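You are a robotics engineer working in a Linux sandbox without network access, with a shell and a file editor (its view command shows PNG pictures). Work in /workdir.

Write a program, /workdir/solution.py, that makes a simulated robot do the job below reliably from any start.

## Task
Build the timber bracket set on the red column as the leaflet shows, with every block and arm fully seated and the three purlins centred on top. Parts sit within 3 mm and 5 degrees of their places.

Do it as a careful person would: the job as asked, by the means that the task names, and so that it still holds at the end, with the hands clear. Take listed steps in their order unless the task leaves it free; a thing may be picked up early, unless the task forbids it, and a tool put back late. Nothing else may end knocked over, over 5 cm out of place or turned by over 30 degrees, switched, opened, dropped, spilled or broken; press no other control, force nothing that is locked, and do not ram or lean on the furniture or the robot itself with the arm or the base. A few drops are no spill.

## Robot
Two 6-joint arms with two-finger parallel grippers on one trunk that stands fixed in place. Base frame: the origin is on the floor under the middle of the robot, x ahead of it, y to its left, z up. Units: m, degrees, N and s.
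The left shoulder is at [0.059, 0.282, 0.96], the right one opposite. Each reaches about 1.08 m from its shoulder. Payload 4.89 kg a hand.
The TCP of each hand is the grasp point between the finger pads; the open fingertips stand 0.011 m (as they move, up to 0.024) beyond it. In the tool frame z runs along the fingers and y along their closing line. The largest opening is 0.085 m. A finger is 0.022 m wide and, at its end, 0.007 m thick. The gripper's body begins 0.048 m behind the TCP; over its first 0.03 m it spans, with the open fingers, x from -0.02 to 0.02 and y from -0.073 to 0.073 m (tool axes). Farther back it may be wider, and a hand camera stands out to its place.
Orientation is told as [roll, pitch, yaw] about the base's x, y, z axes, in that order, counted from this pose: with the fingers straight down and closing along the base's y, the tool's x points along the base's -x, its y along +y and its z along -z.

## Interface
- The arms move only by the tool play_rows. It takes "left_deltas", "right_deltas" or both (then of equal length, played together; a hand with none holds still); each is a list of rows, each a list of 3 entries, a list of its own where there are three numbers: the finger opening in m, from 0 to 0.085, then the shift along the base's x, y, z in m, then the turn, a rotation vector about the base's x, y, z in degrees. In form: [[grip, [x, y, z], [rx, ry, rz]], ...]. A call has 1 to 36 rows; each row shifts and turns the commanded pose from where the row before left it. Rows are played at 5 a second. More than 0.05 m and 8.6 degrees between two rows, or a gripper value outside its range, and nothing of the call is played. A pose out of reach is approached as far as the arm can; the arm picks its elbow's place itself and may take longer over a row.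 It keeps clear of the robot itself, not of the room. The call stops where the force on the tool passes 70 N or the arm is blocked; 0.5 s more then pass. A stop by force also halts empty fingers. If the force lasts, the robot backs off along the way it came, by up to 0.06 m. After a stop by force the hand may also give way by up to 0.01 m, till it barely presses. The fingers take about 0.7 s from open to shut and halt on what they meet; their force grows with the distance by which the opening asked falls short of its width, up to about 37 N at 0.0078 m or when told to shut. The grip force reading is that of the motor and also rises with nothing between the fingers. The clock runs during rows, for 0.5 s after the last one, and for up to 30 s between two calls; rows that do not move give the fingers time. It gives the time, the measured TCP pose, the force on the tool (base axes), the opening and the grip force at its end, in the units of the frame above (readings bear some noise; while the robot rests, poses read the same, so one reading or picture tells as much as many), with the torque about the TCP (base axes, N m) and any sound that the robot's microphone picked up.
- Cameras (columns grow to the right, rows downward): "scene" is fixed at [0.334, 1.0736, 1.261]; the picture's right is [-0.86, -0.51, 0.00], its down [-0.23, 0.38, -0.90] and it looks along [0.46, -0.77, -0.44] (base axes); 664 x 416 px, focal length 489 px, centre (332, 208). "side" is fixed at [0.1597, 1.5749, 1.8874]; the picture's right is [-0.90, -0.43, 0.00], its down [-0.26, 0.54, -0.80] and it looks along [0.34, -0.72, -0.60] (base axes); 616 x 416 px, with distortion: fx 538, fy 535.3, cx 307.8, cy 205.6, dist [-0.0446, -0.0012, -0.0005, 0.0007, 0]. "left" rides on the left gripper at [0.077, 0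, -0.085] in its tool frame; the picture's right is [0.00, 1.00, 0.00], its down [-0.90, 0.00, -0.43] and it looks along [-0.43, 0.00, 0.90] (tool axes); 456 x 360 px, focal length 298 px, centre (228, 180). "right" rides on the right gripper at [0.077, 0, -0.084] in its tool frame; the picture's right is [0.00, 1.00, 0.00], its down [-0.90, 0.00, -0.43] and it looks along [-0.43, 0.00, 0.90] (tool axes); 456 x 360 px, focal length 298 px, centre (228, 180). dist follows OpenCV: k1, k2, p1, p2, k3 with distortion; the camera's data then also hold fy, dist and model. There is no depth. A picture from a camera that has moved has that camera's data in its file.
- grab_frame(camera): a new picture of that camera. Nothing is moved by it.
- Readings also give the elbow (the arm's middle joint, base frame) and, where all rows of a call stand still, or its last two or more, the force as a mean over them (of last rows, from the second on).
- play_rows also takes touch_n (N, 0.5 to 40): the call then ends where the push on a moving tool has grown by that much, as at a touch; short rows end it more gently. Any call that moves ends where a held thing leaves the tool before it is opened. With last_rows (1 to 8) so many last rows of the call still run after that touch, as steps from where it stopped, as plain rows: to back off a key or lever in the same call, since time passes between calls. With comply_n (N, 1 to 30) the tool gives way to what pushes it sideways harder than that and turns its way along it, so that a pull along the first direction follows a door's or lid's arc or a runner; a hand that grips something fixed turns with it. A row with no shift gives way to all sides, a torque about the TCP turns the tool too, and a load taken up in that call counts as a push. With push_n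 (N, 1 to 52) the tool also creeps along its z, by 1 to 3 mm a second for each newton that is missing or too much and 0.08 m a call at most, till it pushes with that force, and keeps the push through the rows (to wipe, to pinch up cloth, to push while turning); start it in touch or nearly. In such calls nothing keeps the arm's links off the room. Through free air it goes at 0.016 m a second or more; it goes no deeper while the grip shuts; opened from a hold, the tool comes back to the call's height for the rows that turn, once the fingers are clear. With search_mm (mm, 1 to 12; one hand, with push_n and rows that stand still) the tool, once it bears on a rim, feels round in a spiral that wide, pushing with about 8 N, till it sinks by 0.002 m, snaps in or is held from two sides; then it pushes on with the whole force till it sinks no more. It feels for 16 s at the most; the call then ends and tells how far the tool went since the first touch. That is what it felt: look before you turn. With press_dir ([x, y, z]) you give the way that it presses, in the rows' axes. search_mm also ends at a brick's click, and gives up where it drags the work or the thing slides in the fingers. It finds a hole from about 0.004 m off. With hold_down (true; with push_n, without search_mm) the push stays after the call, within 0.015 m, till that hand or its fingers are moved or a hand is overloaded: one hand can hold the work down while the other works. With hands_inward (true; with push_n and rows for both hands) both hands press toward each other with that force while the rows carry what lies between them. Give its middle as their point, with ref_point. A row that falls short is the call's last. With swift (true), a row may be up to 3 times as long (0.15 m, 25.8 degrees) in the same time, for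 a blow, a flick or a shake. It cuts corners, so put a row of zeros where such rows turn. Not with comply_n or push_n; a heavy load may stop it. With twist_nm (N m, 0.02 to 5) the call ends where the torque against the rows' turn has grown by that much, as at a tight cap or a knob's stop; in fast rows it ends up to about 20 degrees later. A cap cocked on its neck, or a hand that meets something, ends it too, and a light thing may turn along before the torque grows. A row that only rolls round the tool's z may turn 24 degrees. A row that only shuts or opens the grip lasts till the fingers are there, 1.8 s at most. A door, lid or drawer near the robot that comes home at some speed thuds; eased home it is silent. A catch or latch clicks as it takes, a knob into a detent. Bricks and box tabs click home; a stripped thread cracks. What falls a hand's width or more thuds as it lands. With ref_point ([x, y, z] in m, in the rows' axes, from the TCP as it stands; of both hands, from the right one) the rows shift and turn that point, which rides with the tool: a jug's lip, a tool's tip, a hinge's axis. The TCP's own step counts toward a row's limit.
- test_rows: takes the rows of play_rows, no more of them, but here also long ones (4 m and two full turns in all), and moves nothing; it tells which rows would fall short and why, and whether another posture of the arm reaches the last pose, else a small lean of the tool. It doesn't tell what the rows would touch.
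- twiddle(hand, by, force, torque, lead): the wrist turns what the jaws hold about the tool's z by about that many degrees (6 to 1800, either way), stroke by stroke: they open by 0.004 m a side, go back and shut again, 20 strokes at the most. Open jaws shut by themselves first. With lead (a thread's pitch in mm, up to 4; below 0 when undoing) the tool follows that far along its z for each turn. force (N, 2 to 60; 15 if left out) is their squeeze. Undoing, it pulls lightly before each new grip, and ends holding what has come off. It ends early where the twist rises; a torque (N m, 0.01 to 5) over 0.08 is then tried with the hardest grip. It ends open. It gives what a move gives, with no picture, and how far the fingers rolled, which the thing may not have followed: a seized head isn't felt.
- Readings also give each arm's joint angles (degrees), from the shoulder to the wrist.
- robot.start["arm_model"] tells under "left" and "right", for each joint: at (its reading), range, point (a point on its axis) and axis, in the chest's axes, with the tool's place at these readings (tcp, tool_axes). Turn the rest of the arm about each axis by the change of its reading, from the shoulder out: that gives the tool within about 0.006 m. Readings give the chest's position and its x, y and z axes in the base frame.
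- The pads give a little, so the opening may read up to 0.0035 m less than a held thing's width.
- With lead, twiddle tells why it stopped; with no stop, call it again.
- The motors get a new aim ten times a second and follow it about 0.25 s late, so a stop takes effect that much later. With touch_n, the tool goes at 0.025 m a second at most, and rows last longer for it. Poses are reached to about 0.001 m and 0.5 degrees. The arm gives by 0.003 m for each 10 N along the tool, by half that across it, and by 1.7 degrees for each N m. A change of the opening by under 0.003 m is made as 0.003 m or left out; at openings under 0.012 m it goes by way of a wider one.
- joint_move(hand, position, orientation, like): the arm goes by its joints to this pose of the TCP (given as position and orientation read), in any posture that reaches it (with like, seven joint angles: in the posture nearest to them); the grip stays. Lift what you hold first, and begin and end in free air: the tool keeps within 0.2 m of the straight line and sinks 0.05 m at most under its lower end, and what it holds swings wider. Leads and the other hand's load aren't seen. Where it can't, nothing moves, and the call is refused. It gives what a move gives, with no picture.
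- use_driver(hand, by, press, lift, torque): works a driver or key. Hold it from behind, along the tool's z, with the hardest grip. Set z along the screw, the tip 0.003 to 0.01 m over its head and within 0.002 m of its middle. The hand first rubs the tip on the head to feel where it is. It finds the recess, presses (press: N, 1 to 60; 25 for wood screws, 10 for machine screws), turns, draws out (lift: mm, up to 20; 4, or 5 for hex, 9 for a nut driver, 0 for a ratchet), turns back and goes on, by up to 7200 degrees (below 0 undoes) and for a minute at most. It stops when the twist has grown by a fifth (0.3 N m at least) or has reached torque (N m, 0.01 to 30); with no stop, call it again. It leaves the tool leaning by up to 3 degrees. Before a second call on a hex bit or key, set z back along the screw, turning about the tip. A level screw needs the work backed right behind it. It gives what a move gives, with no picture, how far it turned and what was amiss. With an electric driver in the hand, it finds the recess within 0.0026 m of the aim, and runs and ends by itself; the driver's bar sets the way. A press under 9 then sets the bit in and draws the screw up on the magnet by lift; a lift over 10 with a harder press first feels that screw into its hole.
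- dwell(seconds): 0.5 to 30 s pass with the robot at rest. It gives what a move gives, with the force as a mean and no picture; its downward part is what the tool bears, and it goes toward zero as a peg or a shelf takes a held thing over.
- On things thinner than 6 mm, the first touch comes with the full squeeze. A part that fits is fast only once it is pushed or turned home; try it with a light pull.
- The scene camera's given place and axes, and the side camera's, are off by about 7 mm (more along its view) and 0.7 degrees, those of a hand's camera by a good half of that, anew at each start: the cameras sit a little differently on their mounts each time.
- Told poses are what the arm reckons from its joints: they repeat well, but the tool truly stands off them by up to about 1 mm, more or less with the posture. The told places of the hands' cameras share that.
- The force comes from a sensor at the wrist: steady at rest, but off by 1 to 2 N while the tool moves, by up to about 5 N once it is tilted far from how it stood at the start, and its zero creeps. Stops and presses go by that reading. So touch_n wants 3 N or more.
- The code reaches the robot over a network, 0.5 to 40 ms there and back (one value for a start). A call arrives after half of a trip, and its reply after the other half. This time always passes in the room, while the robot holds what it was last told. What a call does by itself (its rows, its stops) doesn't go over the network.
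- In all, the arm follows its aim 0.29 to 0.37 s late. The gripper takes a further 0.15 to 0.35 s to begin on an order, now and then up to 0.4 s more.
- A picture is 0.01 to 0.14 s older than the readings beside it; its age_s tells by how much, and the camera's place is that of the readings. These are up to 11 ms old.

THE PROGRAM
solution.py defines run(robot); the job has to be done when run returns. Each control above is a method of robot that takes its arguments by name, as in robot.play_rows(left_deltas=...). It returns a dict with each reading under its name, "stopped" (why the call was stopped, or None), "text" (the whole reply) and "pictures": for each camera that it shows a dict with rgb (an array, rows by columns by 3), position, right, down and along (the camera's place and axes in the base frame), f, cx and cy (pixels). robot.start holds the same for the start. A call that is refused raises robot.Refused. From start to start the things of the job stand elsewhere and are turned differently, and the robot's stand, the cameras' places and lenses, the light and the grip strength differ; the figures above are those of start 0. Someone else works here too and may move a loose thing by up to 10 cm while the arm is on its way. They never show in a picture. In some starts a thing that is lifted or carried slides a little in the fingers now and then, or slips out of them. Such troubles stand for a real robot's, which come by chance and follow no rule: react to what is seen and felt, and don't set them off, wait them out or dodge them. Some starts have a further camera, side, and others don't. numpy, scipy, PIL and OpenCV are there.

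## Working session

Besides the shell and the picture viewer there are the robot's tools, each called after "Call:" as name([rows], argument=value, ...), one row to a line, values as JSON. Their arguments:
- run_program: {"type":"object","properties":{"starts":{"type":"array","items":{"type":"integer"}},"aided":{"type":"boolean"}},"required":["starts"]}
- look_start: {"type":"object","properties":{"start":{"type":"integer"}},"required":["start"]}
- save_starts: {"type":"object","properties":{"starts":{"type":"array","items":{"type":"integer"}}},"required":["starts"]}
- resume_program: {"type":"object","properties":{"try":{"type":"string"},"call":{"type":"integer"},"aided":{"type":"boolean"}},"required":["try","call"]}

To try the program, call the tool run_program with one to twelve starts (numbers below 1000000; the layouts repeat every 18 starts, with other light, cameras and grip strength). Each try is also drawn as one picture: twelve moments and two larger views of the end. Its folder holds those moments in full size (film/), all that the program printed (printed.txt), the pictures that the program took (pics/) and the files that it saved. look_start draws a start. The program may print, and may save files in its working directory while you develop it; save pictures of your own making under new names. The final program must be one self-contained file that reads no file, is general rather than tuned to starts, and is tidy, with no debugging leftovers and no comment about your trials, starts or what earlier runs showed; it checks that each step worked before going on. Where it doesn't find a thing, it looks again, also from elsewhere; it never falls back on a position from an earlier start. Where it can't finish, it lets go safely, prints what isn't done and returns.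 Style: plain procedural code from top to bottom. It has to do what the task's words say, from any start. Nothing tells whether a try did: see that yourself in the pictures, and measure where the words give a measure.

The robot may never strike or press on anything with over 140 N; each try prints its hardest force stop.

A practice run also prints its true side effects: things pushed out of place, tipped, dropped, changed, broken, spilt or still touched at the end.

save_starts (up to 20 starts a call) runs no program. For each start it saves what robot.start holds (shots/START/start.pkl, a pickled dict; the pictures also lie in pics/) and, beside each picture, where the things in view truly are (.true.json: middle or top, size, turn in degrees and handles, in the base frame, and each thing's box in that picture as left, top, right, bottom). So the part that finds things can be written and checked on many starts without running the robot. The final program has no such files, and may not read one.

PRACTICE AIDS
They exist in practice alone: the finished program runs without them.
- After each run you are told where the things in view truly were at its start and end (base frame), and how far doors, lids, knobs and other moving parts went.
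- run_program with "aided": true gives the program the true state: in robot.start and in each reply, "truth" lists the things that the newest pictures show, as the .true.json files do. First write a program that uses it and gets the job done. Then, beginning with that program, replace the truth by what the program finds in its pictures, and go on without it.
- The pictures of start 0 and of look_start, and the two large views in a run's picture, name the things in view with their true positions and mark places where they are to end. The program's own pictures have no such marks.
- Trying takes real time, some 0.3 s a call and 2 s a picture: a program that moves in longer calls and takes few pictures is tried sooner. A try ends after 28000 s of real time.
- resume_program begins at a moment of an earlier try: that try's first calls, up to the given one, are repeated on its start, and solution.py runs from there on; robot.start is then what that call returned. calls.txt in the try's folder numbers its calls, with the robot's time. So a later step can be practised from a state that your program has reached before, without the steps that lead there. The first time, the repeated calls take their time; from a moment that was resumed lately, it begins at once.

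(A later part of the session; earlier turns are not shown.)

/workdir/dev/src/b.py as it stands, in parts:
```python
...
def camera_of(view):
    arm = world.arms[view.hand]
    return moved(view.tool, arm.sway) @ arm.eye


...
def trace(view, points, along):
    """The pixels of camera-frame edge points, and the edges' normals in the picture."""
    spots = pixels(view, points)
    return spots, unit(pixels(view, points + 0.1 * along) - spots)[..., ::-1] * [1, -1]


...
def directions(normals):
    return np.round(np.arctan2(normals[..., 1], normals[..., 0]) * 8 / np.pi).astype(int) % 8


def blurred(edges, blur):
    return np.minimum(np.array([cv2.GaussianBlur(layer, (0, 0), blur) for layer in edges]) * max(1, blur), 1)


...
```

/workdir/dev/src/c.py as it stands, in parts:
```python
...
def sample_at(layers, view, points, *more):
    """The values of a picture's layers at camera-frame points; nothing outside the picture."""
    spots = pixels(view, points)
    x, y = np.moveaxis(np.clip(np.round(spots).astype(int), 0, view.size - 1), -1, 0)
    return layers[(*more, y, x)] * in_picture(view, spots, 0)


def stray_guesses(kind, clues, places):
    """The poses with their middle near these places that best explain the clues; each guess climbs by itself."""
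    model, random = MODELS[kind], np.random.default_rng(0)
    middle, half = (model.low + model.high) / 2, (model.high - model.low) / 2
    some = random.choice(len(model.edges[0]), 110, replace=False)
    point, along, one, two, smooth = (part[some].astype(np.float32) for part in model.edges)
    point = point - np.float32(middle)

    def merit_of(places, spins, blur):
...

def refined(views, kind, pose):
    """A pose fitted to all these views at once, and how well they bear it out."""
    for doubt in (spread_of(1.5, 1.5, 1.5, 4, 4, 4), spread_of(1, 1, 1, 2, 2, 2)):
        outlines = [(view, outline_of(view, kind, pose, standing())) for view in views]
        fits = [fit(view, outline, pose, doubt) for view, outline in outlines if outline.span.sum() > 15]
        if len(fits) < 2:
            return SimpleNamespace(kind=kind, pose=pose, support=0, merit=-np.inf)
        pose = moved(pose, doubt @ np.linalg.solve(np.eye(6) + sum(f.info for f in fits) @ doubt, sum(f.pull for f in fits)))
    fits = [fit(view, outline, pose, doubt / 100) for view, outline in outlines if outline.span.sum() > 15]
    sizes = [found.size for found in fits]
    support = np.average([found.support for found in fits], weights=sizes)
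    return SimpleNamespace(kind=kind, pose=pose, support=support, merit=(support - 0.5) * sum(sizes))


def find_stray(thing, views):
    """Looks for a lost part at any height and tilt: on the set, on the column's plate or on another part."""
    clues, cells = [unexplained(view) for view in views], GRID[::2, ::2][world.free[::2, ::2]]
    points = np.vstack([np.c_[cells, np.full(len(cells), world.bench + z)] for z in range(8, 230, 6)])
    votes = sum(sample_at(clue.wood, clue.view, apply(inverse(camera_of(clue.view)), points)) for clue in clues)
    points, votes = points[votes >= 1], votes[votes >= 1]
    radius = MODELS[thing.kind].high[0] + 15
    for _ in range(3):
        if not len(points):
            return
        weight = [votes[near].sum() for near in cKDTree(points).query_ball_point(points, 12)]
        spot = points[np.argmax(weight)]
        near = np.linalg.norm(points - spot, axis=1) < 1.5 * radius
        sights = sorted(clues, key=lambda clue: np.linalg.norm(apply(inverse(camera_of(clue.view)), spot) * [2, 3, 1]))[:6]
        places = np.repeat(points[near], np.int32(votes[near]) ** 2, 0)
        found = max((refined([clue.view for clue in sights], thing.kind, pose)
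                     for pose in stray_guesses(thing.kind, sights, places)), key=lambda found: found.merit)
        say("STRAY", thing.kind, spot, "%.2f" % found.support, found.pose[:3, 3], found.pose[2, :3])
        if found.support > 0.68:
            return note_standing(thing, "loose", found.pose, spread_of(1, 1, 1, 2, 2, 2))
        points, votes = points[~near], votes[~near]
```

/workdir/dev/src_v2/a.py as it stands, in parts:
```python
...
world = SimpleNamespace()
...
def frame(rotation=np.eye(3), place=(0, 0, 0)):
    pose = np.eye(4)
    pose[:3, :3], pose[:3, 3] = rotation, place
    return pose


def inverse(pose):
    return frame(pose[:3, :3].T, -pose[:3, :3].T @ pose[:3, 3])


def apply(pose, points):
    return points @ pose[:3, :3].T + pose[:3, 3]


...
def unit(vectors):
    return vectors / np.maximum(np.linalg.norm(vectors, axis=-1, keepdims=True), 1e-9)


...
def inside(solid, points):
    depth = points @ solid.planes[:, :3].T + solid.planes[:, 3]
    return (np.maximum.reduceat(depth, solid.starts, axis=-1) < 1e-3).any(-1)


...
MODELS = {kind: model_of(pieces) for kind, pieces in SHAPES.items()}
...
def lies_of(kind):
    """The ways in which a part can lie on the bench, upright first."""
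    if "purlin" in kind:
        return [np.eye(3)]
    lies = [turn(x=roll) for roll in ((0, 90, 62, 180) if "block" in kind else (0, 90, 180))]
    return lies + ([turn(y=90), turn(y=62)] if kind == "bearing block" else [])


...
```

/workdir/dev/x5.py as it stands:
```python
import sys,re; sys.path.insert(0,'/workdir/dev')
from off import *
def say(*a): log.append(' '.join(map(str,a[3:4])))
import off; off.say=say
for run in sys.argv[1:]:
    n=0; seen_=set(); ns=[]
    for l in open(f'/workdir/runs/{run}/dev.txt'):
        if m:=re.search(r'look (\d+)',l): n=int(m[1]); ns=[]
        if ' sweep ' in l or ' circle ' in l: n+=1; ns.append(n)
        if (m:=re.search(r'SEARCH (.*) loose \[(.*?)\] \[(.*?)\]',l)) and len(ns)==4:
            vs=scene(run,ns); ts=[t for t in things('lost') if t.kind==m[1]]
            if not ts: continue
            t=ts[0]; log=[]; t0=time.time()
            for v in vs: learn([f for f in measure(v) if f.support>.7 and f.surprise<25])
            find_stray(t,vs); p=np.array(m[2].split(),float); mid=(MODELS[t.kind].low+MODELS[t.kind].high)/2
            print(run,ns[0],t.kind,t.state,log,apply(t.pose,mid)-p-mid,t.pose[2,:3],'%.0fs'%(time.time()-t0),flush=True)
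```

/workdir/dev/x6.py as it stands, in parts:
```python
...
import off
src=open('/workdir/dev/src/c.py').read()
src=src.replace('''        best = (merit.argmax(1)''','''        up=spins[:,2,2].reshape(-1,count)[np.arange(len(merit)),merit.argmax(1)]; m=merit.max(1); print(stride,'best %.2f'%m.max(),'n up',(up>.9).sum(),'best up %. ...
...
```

```bash
cd /workdir; python3 - <<'E'
p='dev/src/c.py'; s=open(p).read()
a=s.index('def stray_guesses('); b=s.index('def refined(')
s=s[:a]+'''@cache
def sharp_edges(kind):
    """Some edge points of a part, from its middle, their directions, and which of them show from each of some sides."""
    model, random = MODELS[kind], np.random.default_rng(0)
    some = random.choice(np.flatnonzero(~model.edges[4]), 120, replace=False)
    point, along, sides = model.edges[0][some], model.edges[1][some], unit(random.normal(size=(400, 3)))
    shown = np.array([~inside(model, point[:, None] + np.geomspace(0.5, 50, 16)[:, None] * side).any(1) for side in sides])
    return np.float32(point - (model.low + model.high) / 2), np.float32(along), cKDTree(sides), shown


def merit_of(kind, clues, places, spins, blur):
    """How well a part, with its middle at these places and so turned, explains the clues."""
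    point, along, sides, shown_from = sharp_edges(kind)
    merit = np.minimum(0, (point @ spins[:, 2].T).min(0) + places[:, 2] - world.bench + 1)
    for clue in clues:
        local = inverse(camera_of(clue.view))
        axes, centre = np.float32(local[:3, :3] @ spins), np.float32(apply(local, places)[:, None])
        points = point @ axes.transpose(0, 2, 1) + centre
        shown = shown_from[sides.query(unit((-centre @ axes)[:, 0]))[1]]
        normals = trace(clue.view, points, along @ axes.transpose(0, 2, 1))[1]
        edges = sample_at(blurred(clue.edges, blur), clue.view, points, directions(normals))
        merit += (edges * shown).sum(1) / shown.sum(1) + 0.3 * sample_at(clue.wood, clue.view, points).mean(1)
    return merit


def stray_guesses(kind, lie, clues, places):
    """Poses near a lie, with their middle near these places, that explain the clues. Each guess climbs by itself."""
    model, random = MODELS[kind], np.random.default_rng(0)
    middle, half = (model.low + model.high) / 2, (model.high - model.low) / 2
    tilts = Rotation.from_rotvec(random.normal(0, 1, (15000, 3)) * random.uniform(0, 25, (15000, 1)), degrees=True)
    spins = (Rotation.from_euler("z", random.uniform(0, 2 * np.pi, (15000, 1))) * tilts).as_matrix() @ lie
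    places = random.choice(places, 15000)
    best = np.argsort(-merit_of(kind, clues, places, spins, 3))[:100]
    for stride, keep in ((6, 100), (4, 80), (3, 60), (2, 40), (1.4, 25), (0.8, 12), (0.4, 5)):
        count = 6000 // len(best)
        noise = random.normal(0, stride, (len(best), count, 6)) * np.linspace(0, 1, count)[:, None]
        noise = noise.reshape(-1, 6) / np.r_[1, 1, 1, np.sqrt(half @ half - half ** 2)]
        places = np.repeat(places[best], count, 0) + noise[:, :3]
        spins = np.repeat(spins[best], count, 0) @ Rotation.from_rotvec(noise[:, 3:]).as_matrix()
        merit = merit_of(kind, clues, places, spins, 0.6 + 0.4 * stride).reshape(-1, count)
        best = (merit.argmax(1) + count * np.arange(len(merit)))[np.argsort(-merit.max(1))[:keep]]
    return [frame(spin, place - spin @ middle) for place, spin in zip(places[best], spins[best])]


'''+s[b:]
s=s.replace('''        found = max((refined([clue.view for clue in sights], thing.kind, pose)
                     for pose in stray_guesses(thing.kind, sights, places)), key=lambda found: found.merit)
''','''        guesses = [pose for lie in lies_of(thing.kind) for pose in stray_guesses(thing.kind, lie, sights, places)]
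        found = max((refined([clue.view for clue in sights], thing.kind, pose) for pose in guesses),
                    key=lambda found: found.merit)
''').replace("if found.support > 0.68:","if found.support > 0.75:").replace("merit=(support - 0.5) * sum(sizes))\n\n\ndef find_stray","merit=(support - 0.6) * sum(sizes))\n\n\ndef find_stray")
open(p,'w').write(s)
E
export OMP_NUM_THREADS=1 OPENBLAS_NUM_THREADS=1; (python3 dev/x5.py 015_start{0,1,2,3,4} > dev/o1.txt 2>&1 & python3 dev/x5.py 015_start{5,6,7,9,10} > dev/o2.txt 2>&1; wait); cat dev/o1.txt dev/o2.txt
```

```text
015_start0 25 bearing block loose ['0.91'] [-0.02 -0.15 -0.77] [-0.06  0.    1.  ] 40s
015_start0 147 cross slotted block loose ['0.90'] [-0.04 -0.08  0.76] [0.02 0.01 1.  ] 27s
015_start0 192 cross slotted block loose ['0.89'] [-0.02  0.01  1.37] [0.01 0.   1.  ] 27s
015_start0 253 short arm loose ['0.97'] [-0.09  0.07  0.76] [0.   0.01 1.  ] 22s
015_start0 367 bearing block loose ['0.95'] [-0.05  0.18  0.26] [ 0.03 -0.02  1.  ] 37s
015_start1 94 cross slotted block loose ['0.90'] [-0.26 -0.25  1.19] [-0.02  0.03  1.  ] 28s
015_start1 218 bearing block loose ['0.96'] [0.06 0.08 0.23] [ 0.   -0.01  1.  ] 38s
015_start1 277 short purlin loose ['0.93'] [-0.16  0.15  0.02] [0.   0.03 1.  ] 7s
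015_start2 58 bearing block loose ['0.90'] [-0.16  0.7  -0.42] [-0.04 -0.05  1.  ] 36s
015_start3 54 crossing arm loose ['0.93'] [ 0.04 -0.04  0.39] [-0.   -0.01  1.  ] 20s
015_start3 143 cross slotted block loose ['0.88'] [-0.28 -0.07  1.47] [0.01 0.01 1.  ] 25s
015_start3 291 bearing block loose ['0.96'] [-0.09 -0.12  0.39] [ 0.   -0.02  1.  ] 36s
015_start4 83 short arm loose ['0.95'] [-0.01 -0.06  0.62] [-0.    0.01  1.  ] 20s
015_start4 184 bearing block loose ['0.94'] [-0.04 -0.2  -0.22] [0.01 0.02 1.  ] 38s
015_start4 237 bearing block loose ['0.96'] [-0.12 -0.23  0.15] [0.06 0.02 1.  ] 38s
015_start5 24 cap block loose ['0.91'] [-0.03  0.01  0.31] [-0.   -0.01  1.  ] 28s
015_start5 143 long arm loose ['0.97'] [ 0.06 -0.05  0.59] [0.   0.01 1.  ] 22s
015_start5 182 bearing block loose ['0.93'] [0.27 1.37 0.01] [-0.01  0.1   0.99] 40s
015_start5 288 long purlin loose ['0.91'] [ 0.33 -0.07  2.73] [ 0.   -0.03  1.  ] 8s
015_start6 135 short arm loose ['0.94'] [ 0.07 -0.04 -0.  ] [-0.  0.  1.] 21s
015_start6 183 bearing block loose ['0.94'] [-0.03  0.17 -0.6 ] [-0.    0.01  1.  ] 36s
015_start7 162 bearing block loose ['0.90'] [-0.03 -0.28  0.26] [0.06 0.04 1.  ] 38s
015_start7 185 bearing block loose ['0.93'] [-0.1   1.12  1.46] [-0.01 -0.09  1.  ] 40s
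015_start9 133 crossing arm loose ['0.98'] [-0.12 -0.01  0.96] [ 0. -0.  1.] 20s
015_start9 165 bearing block loose ['0.97'] [-0.17 -0.12  0.78] [-0.03  0.    1.  ] 38s
015_start9 307 beam loose ['0.99'] [-0.1   0.    0.95] [0.   0.01 1.  ] 20s
015_start10 191 bearing block loose ['0.92'] [-0.07 -1.2   2.12] [-0.05  0.09  0.99] 42s
015_start10 244 bearing block loose ['0.95'] [ 0.19 -0.14 -0.22] [0.   0.02 1.  ] 38s
```

```bash
cd /workdir; wc -l dev/src/*.py; cat dev/mk.sh; cat dev/src/a.py
```

```text
  222 dev/src/a.py
  373 dev/src/b.py
  323 dev/src/c.py
   59 dev/src/collect.py
  272 dev/src/d.py
  452 dev/src/e.py
   81 dev/src/z.py
 1782 total
#!/bin/bash
cd /workdir/dev/src; cat a.py b.py c.py d.py e.py > /workdir/solution.py
[ "$1" = final ] || cat z.py >> /workdir/solution.py
[ -n "$2" ] && echo "$2" >> /workdir/solution.py
python3 -m py_compile /workdir/solution.py; rm -rf /workdir/__pycache__
"""Builds the timber bracket set on the red column, in the leaflet's order.

All parts are found and followed in the hand cameras by fitting their edges. Each part is
held just over its joint, lined up by pictures and then lowered without pressing on the
loose stack. Lengths are in mm, angles in degrees; a pose is a 4 x 4 matrix in the base frame.
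"""
from functools import cache
from itertools import islice, product
from types import SimpleNamespace

import cv2
import numpy as np
from scipy.linalg import block_diag
from scipy.spatial import ConvexHull, cKDTree
from scipy.spatial.distance import cdist
from scipy.spatial.transform import Rotation

SIDE = {"left": 1, "right": -1}
DOWN = np.diag([-1.0, 1.0, -1.0])
RAD = np.pi / 180
world = SimpleNamespace()


class Trouble(Exception):
    """A step that did not work."""


# ---------------------------------------------------------------- poses

def turn(x=0, y=0, z=0):
    return Rotation.from_euler("xyz", [x, y, z], degrees=True).as_matrix()


def frame(rotation=np.eye(3), place=(0, 0, 0)):
    pose = np.eye(4)
    pose[:3, :3], pose[:3, 3] = rotation, place
    return pose


def inverse(pose):
    return frame(pose[:3, :3].T, -pose[:3, :3].T @ pose[:3, 3])


def apply(pose, points):
    return points @ pose[:3, :3].T + pose[:3, 3]


def moved(pose, change):
    """The pose shifted by change[:3] and turned about its own origin by the vector change[3:]."""
    spin = cv2.Rodrigues(np.asarray(change[3:], float) * RAD)[0]
    return frame(spin @ pose[:3, :3], pose[:3, 3] + change[:3])


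def difference(goal, pose):
    """The change that moves pose to goal."""
    spin = Rotation.from_matrix(goal[:3, :3] @ pose[:3, :3].T).as_rotvec(degrees=True)
    return np.r_[goal[:3, 3] - pose[:3, 3], spin]


def raised(pose, height):
    return frame(pose[:3, :3], pose[:3, 3] + [0, 0, height])


def yaw_of(pose):
    return np.arctan2(pose[1, 0], pose[0, 0]) / RAD


def wrap(angle, period=360):
    return (angle + period / 2) % period - period / 2


def unit(vectors):
    return vectors / np.maximum(np.linalg.norm(vectors, axis=-1, keepdims=True), 1e-9)


# ---------------------------------------------------------------- shapes
# A shape is a list of convex pieces. Its origin is the middle of its underside, and x runs
# along its length or its slot.

def box(x0, x1, y0, y1, z0, z1):
    return np.array([[x, y, z] for x in (x0, x1) for y in (y0, y1) for z in (z0, z1)], float)


def lattice(low, high):
    axes = [np.linspace(a, b, int((b - a) / 7) + 2) for a, b in zip(low, high)]
    return np.stack(np.meshgrid(*axes), -1).reshape(-1, 3)


def bar(profile):
    return np.array([[x, y, z] for x, z in profile for y in (-10, 10)], float)


def both_ends(*pieces):
    return [piece * [end, 1, 1] for piece in pieces for end in (1, -1)]


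def arm_shape(half, tenon, notch_up):
    curve = [(half - 34 + 34 * np.sin(a), 18.5 * (1 - np.cos(a))) for a in np.linspace(0, np.pi / 2, 9)]
    web = box(-10.3, 10.3, -10, 10, 0, 15) + [0, 0, 0 if notch_up else 15]
    return [web] + both_ends(bar([(10.3, 30), (10.3, 0), *curve, (half, 30)]),
                             box(tenon - 5, tenon + 5, -5, 5, 30, 37))


def block_shape(half, foot, waist, floor, height, crossed):
    body = np.vstack([box(-foot, foot, -foot, foot, 0, 0), box(-half, half, -half, half, waist, floor)])
    ear = box(10.3 if crossed else -half, half, 10.3, half, floor, height)
    ears = [ear, ear * [1, -1, 1]]
    return [body] + (both_ends(*ears) if crossed else ears)


def beam_shape():
    beak = bar([(72.3, 0), (95, 0), (115, 16.5), (103, 30), (72.3, 30)])
    return [box(-72.3, 72.3, -10, 10, 15, 30)] + both_ends(beak, box(10.3, 51.7, -10, 10, 0, 15))


def column_shape():
    drum = np.array([[r * np.cos(a), r * np.sin(a), z] for a in np.arange(40) * np.pi / 20
                     for r, z in ((30, 11), (30, 52), (27, 60))])
    return [box(-65, 65, -65, 65, 0, 11), drum, box(-9, 9, -9, 9, 60, 71)]


SHAPES = {
    "column": column_shape(),
    "cap block": block_shape(28, 20, 15, 24, 39, True),
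    "bearing block": block_shape(17, 12.5, 9, 14, 23, False),
    "cross slotted block": block_shape(19, 14, 9, 14, 23, True),
    "short arm": arm_shape(77, 62, True),
    "crossing arm": arm_shape(77, 62, False),
    "long arm": arm_shape(135, 120, True),
    "beam": beam_shape(),
    "short purlin": [box(-95, 95, -10, 10, 0, 20)],
    "long purlin": [box(-150, 150, -10, 10, 0, 20)],
}

# The leaflet's order: the kind, its x, y, z and yaw on the column, and how deep its joint is.
STEPS = [
    ("cap block", 0, 0, 60, 0, 11),
    ("short arm", 0, 0, 84, 90, 15),
    ("crossing arm", 0, 0, 84, 0, 30),
    *[("bearing block", 0, y, 114, 90, 7) for y in (62, -62)],
    *[("cross slotted block", x, 0, 114, 0, 7) for x in (62, -62)],
    *[("short arm", x, 0, 128, 90, 9) for x in (62, -62)],
    ("long arm", 0, 0, 128, 90, 9),
    ("beam", 0, 0, 128, 0, 30),
    *[("bearing block", end * x, end * y, 158, 90, 7) for x, y in ((62, 62), (62, -62), (0, 120)) for end in (1, -1)],
    *[("short purlin", x, 0, 172, 90, 9) for x in (62, -62)],
    ("long purlin", 0, 0, 172, 90, 9),
]


def solid_of(pieces):
    """The bounding planes of all pieces, and where each piece's planes begin."""
    planes = [np.unique(ConvexHull(piece).equations.round(5) + 0.0, axis=0) for piece in pieces]
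    return SimpleNamespace(planes=np.vstack(planes), corners=np.vstack(pieces),
                           starts=np.cumsum([0] + [len(p) for p in planes[:-1]]))


def inside(solid, points):
    depth = points @ solid.planes[:, :3].T + solid.planes[:, 3]
    return (np.maximum.reduceat(depth, solid.starts, axis=-1) < 1e-3).any(-1)


def model_of(pieces):
    """A shape with points along its edges, for pictures, and through its body, for clearance."""
    model, samples = solid_of(pieces), []
    for piece in pieces:
        hull = ConvexHull(piece)
        for face, neighbours in enumerate(hull.neighbors):
            for other in neighbours[neighbours > face]:
                normals = hull.equations[[face, other], :3]
                if normals[0] @ normals[1] < 0.99999:
                    a, b = piece[np.intersect1d(hull.simplices[face], hull.simplices[other])]
                    count = max(1, int(np.linalg.norm(b - a) / 1.3))
                    samples += [[a + (b - a) * (k + 0.5) / count, unit(b - a), *normals] for k in range(count)]
    point, along, one, two = np.array(samples).transpose(1, 0, 2)
    angles = (np.arange(36)[:, None] + 0.5) * 10 * RAD
    ring = one[:, None] * np.cos(angles) + np.cross(along, one)[:, None] * np.sin(angles)
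    filled = inside(model, point[:, None] + 0.1 * ring).sum(1)
    smooth = (one * two).sum(1) > 0.93
    keep = np.where(smooth, filled <= 19, (filled < 36) & (filled != 18))
    model.edges = [part[keep] for part in (point, along, one, two, smooth)]
    model.low, model.high = model.corners.min(0), model.corners.max(0)
    grid = lattice(model.low, model.high)
    model.body = np.vstack([grid[inside(model, grid)], point[keep][::4], model.corners])
    return model


MODELS = {kind: model_of(pieces) for kind, pieces in SHAPES.items()}


@cache
def likenesses(kind):
    """The turns about its own middle that leave a part looking the same."""
    middle = frame(place=(MODELS[kind].low + MODELS[kind].high) / 2)
    yaws = range(0, 360, 90 if kind in ("cap block", "cross slotted block") else 180)
    rolls = range(0, 360, 90 if "purlin" in kind else 360)
    return [middle @ frame(turn(x=roll, z=yaw)) @ inverse(middle) for yaw in yaws for roll in rolls]


def lies_of(kind):
    """The ways in which a part can lie on the bench, upright first."""
    if "purlin" in kind:
        return [np.eye(3)]
    lies = [turn(x=roll) for roll in ((0, 90, 62, 180) if "block" in kind else (0, 90, 180))]
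    return lies + ([turn(y=90), turn(y=62)] if kind == "bearing block" else [])


def fingertip(opening):
    """How far the fingertips stand beyond the TCP."""
    return 24 - 13 * (opening / 85) ** 2


@cache
def gripper_boxes(opening):
    """Fingers, knuckles, body and camera in the tool frame, as (lowest, highest) corners."""
    half, tip = opening / 2, fingertip(opening)
    finger = [((-11, half, tip - 12), (11, half + 7.5, tip)),
              ((-11.5, half, tip - 40), (11.5, half + 13, tip - 12)),
              ((-15, half, tip - 62), (15, half + 29, tip - 39)),
              ((-20, half - 4, -110), (20, max(62, half + 31), -43))]
    mirrored = [((a[0], -b[1], a[2]), (b[0], -a[1], b[2])) for a, b in finger]
    return np.array(finger + mirrored + [((-39, -42, -250), (39, 42, -66)), ((38, -17, -122), (97, 17, -76))])
```

```bash
cd /workdir; cat dev/src/b.py
```

```text
# ---------------------------------------------------------------- pictures

def tcp(hand):
    place = 1000 * np.array(world.reply[hand + "_position"])
    return frame(turn(*world.reply[hand + "_orientation"]) @ DOWN, place)


def opening_of(hand):
    return 1000 * world.reply[hand + "_grip_width"]


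def upward_force(hand):
    return world.reply.get(hand + "_mean force", world.reply[hand + "_wrist_force"])[2]


def view_of(hand, picture):
    """A picture with its edge strength in eight directions, and the fingers that stand in it."""
    image = cv2.GaussianBlur(picture["rgb"].astype(np.float32), (0, 0), 0.6)
    dx, dy = (cv2.Sobel(image, -1, a, 1 - a) / 8 for a in (1, 0))
    slopes = np.array([np.linalg.norm(dx * np.cos(a) + dy * np.sin(a), axis=2)
                       for a in np.arange(8, dtype=np.float32) * np.float32(np.pi / 8)])
    strong = 5 + 2 * np.median(slopes[0])
    edges = np.clip((slopes - 1.5 * np.roll(slopes, 4, 0)) / strong, 0, 1)
    fingers = [box(a[0] - 1, b[0] + 1, a[1] - 0.3, b[1] + 0.3, a[2], b[2] + 1)
               for a, b in gripper_boxes(opening_of(hand))[:8]]
    return SimpleNamespace(hand=hand, tool=tcp(hand), image=image, edges=edges, strong=strong, f=picture["f"],
                           centre=np.array([picture["cx"], picture["cy"]]) - 0.5,
                           size=np.array(image.shape[1::-1]), fingers=solid_of(fingers), colours=None)


def snapshot(hand):
    return view_of(hand, world.robot.grab_frame(camera=hand)["pictures"][hand])


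def camera_of(view):
    arm = world.arms[view.hand]
    return moved(view.tool, arm.sway) @ arm.eye


def pixels(view, points):
    """Where points, given in the camera's frame, fall in the picture."""
    return view.f * points[..., :2] / np.maximum(points[..., 2:], 1) + view.centre


def in_picture(view, spots, border=5):
    return ((spots > border) & (spots < view.size - 1 - border)).all(-1)


def hidden(view, points, blockers):
    """Which of the camera-frame points lie behind a blocker, a (solid, pose in that frame)."""
    covered = np.zeros(len(points), bool)
    spots, length = pixels(view, points), np.linalg.norm(points, axis=1)
    for solid, pose in blockers:
        outline = pixels(view, apply(pose, solid.corners))
        near = np.flatnonzero(~covered & ((spots > outline.min(0)) & (spots < outline.max(0))).all(1))
        normals = solid.planes[:, :3] @ pose[:3, :3].T
        facing = (points[near] / length[near, None]) @ normals.T
        cut = (normals @ pose[:3, 3] - solid.planes[:, 3] - 0.02) / np.where(facing == 0, 1e-9, facing)
        enter = np.maximum.reduceat(np.where(facing < 0, cut, 0), solid.starts, axis=1)
        leave = np.minimum.reduceat(np.where(facing < 0, np.inf, cut), solid.starts, axis=1)
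        covered[near] = ((enter < leave) & (enter < length[near, None] - 0.3)).any(1)
    return covered


def blockers_in(view, shown):
    """The fingers and the (kind, camera-frame pose) things shown, as blockers."""
    return [(view.fingers, inverse(world.arms[view.hand].eye))] + [(MODELS[k], pose) for k, pose in shown]


def trace(view, points, along):
    """The pixels of camera-frame edge points, and the edges' normals in the picture."""
    spots = pixels(view, points)
    return spots, unit(pixels(view, points + 0.1 * along) - spots)[..., ::-1] * [1, -1]


def outlines_of(view, shown, others=()):
    """For each (kind, camera-frame pose), the edge points in sight and how far to trust each."""
    blockers, outlines = blockers_in(view, [*shown, *others]), []
    for kind, pose in shown:
        point, along, one, two, smooth = MODELS[kind].edges
        sight = inverse(pose)[:3, 3] - point
        front, back = (sight * one).sum(1) > 0, (sight * two).sum(1) > 0
        seen = apply(pose, point)
        keep = np.flatnonzero(np.where(smooth, front != back, front | back) & (seen[:, 2] > 25)
                              & in_picture(view, pixels(view, seen)))
        keep = keep[~hidden(view, seen[keep], blockers)]
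        spots, normals = trace(view, seen[keep], along[keep] @ pose[:3, :3].T)
        outward = pixels(view, apply(pose, point[keep] + 0.1 * (one + two)[keep])) - spots
        outlines.append(SimpleNamespace(
            point=point[keep], along=along[keep], spots=spots, normals=normals,
            rim=(front != back)[keep] * np.sign((outward * normals).sum(1)),
            span=np.minimum(1, 0.13 * view.f / seen[keep, 2] * 4)))
    spots, normals = np.vstack([o.spots for o in outlines]), np.vstack([o.normals for o in outlines])
    clear = np.ones(len(spots))
    pairs = cKDTree(spots).query_pairs(3.2, output_type="ndarray").T
    for a, b in (pairs, pairs[::-1]):
        clear[a[np.abs(((spots[b] - spots[a]) * normals[a]).sum(1)) > 0.5]] = 0.1
    for outline, part in zip(outlines, np.split(clear, np.cumsum([len(o.spots) for o in outlines]))):
        outline.clear = part
    return outlines


def directions(normals):
    return np.round(np.arctan2(normals[..., 1], normals[..., 0]) * 8 / np.pi).astype(int) % 8


def blurred(edges, blur):
    return np.minimum(np.array([cv2.GaussianBlur(layer, (0, 0), blur) for layer in edges]) * max(1, blur), 1)


def best_shift(view, outline, reach):
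    """The shift in pixels that lays an outline best on the picture's edges, and how well."""
    every = slice(None, None, 1 + len(outline.spots) // 300)
    shifts = np.mgrid[-reach:reach + 1, -reach:reach + 1].reshape(2, -1).T
    at = np.clip(np.round(outline.spots[every]).astype(int)[:, None] + shifts, 0, view.size - 1)
    match = view.edges[directions(outline.normals[every])[:, None], at[..., 1], at[..., 0]].mean(0)
    match -= 0.0005 * np.linalg.norm(shifts, axis=1)
    return shifts[match.argmax()], match.max()


def hunt(sights, pose, doubt):
    """Searches far round a pose, within the covariance doubt, for the best match in these (view, outline) sights."""
    random, changes = np.random.default_rng(0), np.zeros((1, 6))
    for scale, blur in ((1, 4), (0.35, 2.5), (0.12, 1.3), (0.04, 0.6)):
        tries = random.choice(changes, 3000) + scale * random.multivariate_normal(np.zeros(6), doubt, 3000)
        changes = np.vstack([changes, tries])
        spins = Rotation.from_rotvec(changes[:, 3:], degrees=True).as_matrix() @ pose[:3, :3]
        match = -0.002 * len(sights) * (changes @ np.linalg.pinv(doubt, 1e-6) * changes).sum(1)
        for view, outline in sights:
            every = slice(None, None, 1 + len(outline.spots) // 150)
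            points = outline.point[every] @ spins.transpose(0, 2, 1) + pose[:3, 3] + changes[:, None, :3]
            spots = pixels(view, apply(inverse(camera_of(view)), points))
            at = np.clip(np.round(spots).astype(int), 0, view.size - 1)
            strength = blurred(view.edges, blur)[directions(outline.normals[every]), at[..., 1], at[..., 0]]
            match += np.where(in_picture(view, spots, 0), strength, 0.3).mean(1)
        changes = changes[np.argsort(-match)[:40]]
    return moved(pose, changes[0])


def nearest_edges(view, spots, normals, reach):
    """For each spot the distance along its normal to the likeliest edge, and that edge's strength."""
    steps = np.arange(-reach - 1.5, reach + 1.6, 0.5)
    line = spots[:, None] + normals[:, None] * steps[:, None]
    beside = normals[:, None, ::-1] * [1, -1]
    profile = sum(cv2.remap(view.image, (line + k * beside).astype(np.float32), None, cv2.INTER_CUBIC,
                            borderMode=cv2.BORDER_REPLICATE) for k in (-1, 0, 1)) / 3
    slope = np.linalg.norm(profile[:, 2:] - profile[:, :-2], axis=2)
    before, peak, after, steps = slope[:, :-2], slope[:, 1:-1], slope[:, 2:], steps[2:-2]
    merit = np.sqrt(peak) * ((peak > before) & (peak >= after)) * np.exp(-(steps / reach) ** 2)
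    best = np.arange(len(spots)), merit.argmax(1)
    bend = np.minimum(before[best] - 2 * peak[best] + after[best], -1e-6)
    offset = steps[best[1]] + np.clip(0.25 * (before[best] - after[best]) / bend, -0.5, 0.5)
    return offset, np.minimum(peak[best] / view.strong, 1) ** 2 * (merit[best] > 0)


def fit(view, outline, pose, doubt):
    """Moves a pose, within the covariance doubt, till its outline lies on the picture's edges.

    Gives the fitted pose, the share of the outline that found an edge, and the measurement:
    an information matrix and its pull on the pose that was given.
    """
    camera = camera_of(view)
    spread = 2.5 * np.sqrt(np.linalg.eigvalsh(doubt[:3, :3])[-1]) * view.f
    reach = int(min(30, spread / np.linalg.norm(pose[:3, 3] - camera[:3, 3])))
    shift = best_shift(view, outline, reach)[0] if reach > 3 else np.zeros(2)
    change = np.zeros(6)
    for search in (4, 4, 3, 2, 2, 2):
        fitted = moved(pose, change)
        local = inverse(camera) @ fitted
        points = apply(local, outline.point)
        spots, normals = trace(view, points, outline.along @ local[:3, :3].T)
        offset, strength = nearest_edges(view, spots + shift, normals, search)
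        trust = strength * np.maximum(0, 1 - (offset / search) ** 2) ** 2 / (1 + (3 * offset / search) ** 2)
        slope = np.c_[view.f * normals, -(normals * (spots - view.centre)).sum(1)] / points[:, 2:]
        slope = slope @ camera[:3, :3].T
        rows = np.c_[slope, np.cross(outline.point @ fitted[:3, :3].T, slope) * RAD, outline.rim]
        weighted = rows * (trust * outline.clear * outline.span)[:, None] / 0.6 ** 2
        info, pull = weighted.T @ rows, weighted.T @ (offset + normals @ shift)
        swell = info[:6, 6] / (info[6, 6] + 1 / 0.2 ** 2)  # glare and blur move the whole rim a little
        info, pull = info[:6, :6] - np.outer(swell, info[6, :6]), pull[:6] - swell * pull[6]
        pull = pull + info @ change
        change = doubt @ np.linalg.solve(np.eye(6) + info @ doubt, pull)
        shift = np.zeros(2)
    floor = np.linalg.inv(np.eye(6) + info * 0.03 ** 2)
    weight = outline.span * (0.4 + 0.6 * outline.clear)
    return SimpleNamespace(pose=moved(pose, change), change=change, info=floor @ info, pull=floor @ pull,
                           outline=outline, doubt=doubt,
                           support=weight @ (strength * (np.abs(offset) < 1)) / weight.sum(), size=weight.sum())


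# ---------------------------------------------------------------- what is known
# One covariance holds each camera's place on its hand, each arm's error of the moment (its sway)
# and every thing's pose. A held thing's pose is kept in the tool frame.

def spread_of(*sigmas):
    return np.diag(np.square(sigmas, dtype=float))


MOUNT = spread_of(3, 3, 4, 0.5, 0.5, 0.5)
SWAY = spread_of(0.5, 0.5, 0.4, 0.08, 0.08, 0.08)
ON_BENCH = spread_of(2, 2, 0, 0, 0, 3)
LEEWAY = {"fixed": spread_of(0, 0, 0, 0, 0, 0), "loose": spread_of(1.5, 1.5, 0, 0, 0, 2),
          "built": spread_of(0.6, 0.6, 0.6, 1, 1, 1.5), "held": spread_of(2, 0.2, 2, 0.2, 4, 0.2)}


def begin(robot):
    world.robot, world.reply, world.arms = robot, robot.start, {}
    entries = (slice(k, k + 6) for k in range(0, 999, 6))
    for hand in SIDE:
        picture = robot.start["pictures"][hand]
        axes = Rotation.from_matrix(np.c_[picture["right"], picture["down"], picture["along"]]).as_matrix()
        world.arms[hand] = SimpleNamespace(
            eye=inverse(tcp(hand)) @ frame(axes, 1000 * np.array(picture["position"])), sway=np.zeros(6),
            eye_entry=next(entries), sway_entry=next(entries), looked_from=tcp(hand), held=None, tint=None)
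    world.things = [SimpleNamespace(kind=kind, state="lost", pose=np.eye(4), entry=next(entries))
                    for kind in ["column"] + [step[0] for step in STEPS]]
    world.column, world.bench, world.rise = world.things[0], 740, np.zeros(GRID.shape[:2])
    doubt_all()


def doubt_all():
    world.doubt = block_diag(*[MOUNT, SWAY] * 2, *[ON_BENCH] * len(world.things))
    heights = [thing.entry.start + 2 for thing in world.things]
    world.doubt[np.ix_(heights, heights)] += 4 ** 2


def things(*states):
    return [thing for thing in world.things if thing.state in states]


def standing():
    return things("fixed", "loose", "built")


def tool_of(hand):
    """Where the tool truly stands."""
    return moved(tcp(hand), world.arms[hand].sway)


def pose_of(thing):
    return tool_of(thing.hand) @ thing.pose if thing.state == "held" else thing.pose


def lever(pose, pivot):
    """The change of a pose that comes with a change of the pivot that carries it."""
    rows = np.eye(6)
    rows[:3, 3:] = np.cross(np.eye(3), pose[:3, 3] - pivot[:3, 3]).T * RAD
    return rows


def axes_of(pose):
    return block_diag(pose[:3, :3], pose[:3, :3])


def restate(thing, state, pose, rows, doubt):
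    """Gives a thing a new pose, whose error is rows times all present errors plus a doubt of its own."""
    change = np.eye(len(world.doubt))
    change[thing.entry] = rows
    world.doubt = change @ world.doubt @ change.T
    world.doubt[thing.entry, thing.entry] += doubt
    thing.state, thing.pose = state, pose


def note_standing(thing, state, pose, doubt):
    """Notes that a thing rests at this pose; its height is as well known as the column's."""
    rows = np.zeros((6, len(world.doubt)))
    rows[2, world.column.entry.start + 2] = 1
    if thing.state == "held":
        world.arms[thing.hand].held = None
    restate(thing, state, pose, rows, doubt)


def note_held(thing, hand, grasp):
    """Notes that a thing is gripped: the pads centre it and lay its sides along themselves."""
    arm, tool = world.arms[hand], tool_of(hand)
    rows = np.zeros((6, len(world.doubt)))
    rows[:, thing.entry], rows[:, arm.sway_entry] = axes_of(tool).T, -axes_of(tool).T @ lever(thing.pose, tool)
    rows[1::2] = 0
    pose, meant = inverse(tool) @ thing.pose, inverse(grasp.tool)
    pose = moved(pose, np.r_[0, 0, 0, np.cross(pose[:3, :3] @ meant[1, :3], [0, 1, 0]) / RAD])
    pose[1, 3] -= apply(pose, grasp.tool[:3, 3])[1]
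    restate(thing, "held", pose, rows, spread_of(0.6, 0.2, 0.2, 0.2, 0.3, 0.25))
    arm.held, thing.hand, thing.grasp = thing, hand, grasp


def measure(view, slack=0):
    """Fits every thing in sight; slack widens the search while the cameras' mounts are unsure."""
    arm = world.arms[view.hand]
    travel = difference(view.tool, arm.looked_from)
    kept = 0.97 * np.exp(-np.linalg.norm(travel[:3]) / 400 - np.linalg.norm(travel[3:]) / 200)
    arm.sway, arm.looked_from = kept * arm.sway, view.tool
    world.doubt[arm.sway_entry] *= kept
    world.doubt[:, arm.sway_entry] *= kept
    world.doubt[arm.sway_entry, arm.sway_entry] += (1 - kept ** 2) * SWAY
    camera, fits = camera_of(view), []
    near = [t for t in world.things if t is arm.held
            or t.state not in ("held", "lost") and np.linalg.norm(t.pose[:3, 3] - camera[:3, 3]) < 520]
    shown = [(thing.kind, inverse(camera) @ pose_of(thing)) for thing in near]
    for thing, outline in zip(near, outlines_of(view, shown) if near else []):
        if outline.span.sum() < 20:
            continue
        pose, rows = pose_of(thing), np.zeros((6, len(world.doubt)))
        rows[:, arm.eye_entry] = -lever(pose, camera) @ axes_of(camera)
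        if thing is arm.held:
            rows[:, thing.entry] = axes_of(view.tool)
        else:
            rows[:, thing.entry], rows[:, arm.sway_entry] = np.eye(6), -lever(pose, view.tool)
        doubt, leeway = rows @ world.doubt @ rows.T, rows[:, thing.entry] @ LEEWAY[thing.state] @ rows[:, thing.entry].T
        found = fit(view, outline, pose, doubt + leeway + spread_of(slack, slack, slack, 0, 0, 0))
        unmoved = doubt @ np.linalg.solve(np.eye(6) + found.info @ doubt, found.pull)
        found.thing, found.rows, found.surprise = thing, rows, found.pull @ (found.change - unmoved)
        fits.append(found)
    return fits


def learn(fits):
    """Brings all estimates in line with these fits of one picture."""
    if not fits:
        return
    info, pull = sum(f.rows.T @ f.info @ f.rows for f in fits), sum(f.rows.T @ f.pull for f in fits)
    doubt = np.linalg.solve(np.eye(len(info)) + world.doubt @ info, world.doubt)
    world.doubt = (doubt + doubt.T) / 2
    change = world.doubt @ pull
    for arm in world.arms.values():
        arm.eye, arm.sway = arm.eye @ moved(np.eye(4), change[arm.eye_entry]), arm.sway + change[arm.sway_entry]
    for thing in world.things:
        thing.pose = moved(thing.pose, change[thing.entry])
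    world.bench = world.column.pose[2, 3]


def outline_of(view, kind, pose, others):
    """The outline of a part at this pose, as far as the fingers and these other things leave it in sight."""
    local = inverse(camera_of(view))
    return outlines_of(view, [(kind, local @ pose)], [(t.kind, local @ pose_of(t)) for t in others])[0]


def relocate(view, found, fits):
    """Searches for a part that has slid in the fingers or been displaced on the stack. Tells whether it had."""
    thing, pose, tool = found.thing, pose_of(found.thing), tool_of(view.hand)
    slide = lever(pose, tool @ frame(place=(0, 0, 10))) @ axes_of(tool)
    doubt = slide @ spread_of(5, 0, 6, 0, 12, 0) @ slide.T if thing.state == "held" else spread_of(3, 3, 3, 4, 4, 4)
    pose = hunt([(view, found.outline)], pose, doubt)
    outline = outline_of(view, thing.kind, pose, [other.thing for other in fits if other is not found])
    if outline.span.sum() < 40:
        return False
    again = fit(view, outline, pose, found.doubt)
    if again.support < max(0.72, found.support + (0.04 if thing.state == "held" else 0.15)):
        return False
    thing.pose = inverse(tool) @ again.pose if thing.state == "held" else again.pose
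    world.doubt[thing.entry, thing.entry] += LEEWAY[thing.state]
    return True


def look(hand):
    """Takes a picture and learns from it. Gives the fits of the things in sight."""
    view = snapshot(hand)
    fits = measure(view)
    for state, enough in (("held", 0.85), ("built", 0.7)):
        if sum(relocate(view, f, fits) for f in fits if f.thing.state == state and f.support < enough and f.size > 50):
            fits = measure(view)
    good = [found for found in fits if found.support > 0.6]
    for found in good:
        if found.surprise > 25:
            world.doubt[found.thing.entry, found.thing.entry] += LEEWAY[found.thing.state]
    learn(good)
    return fits


def seen(thing, fits):
    """The thing's fit, if the picture bears it out."""
    return next((found for found in fits if found.thing is thing and found.support > 0.6), None)
```

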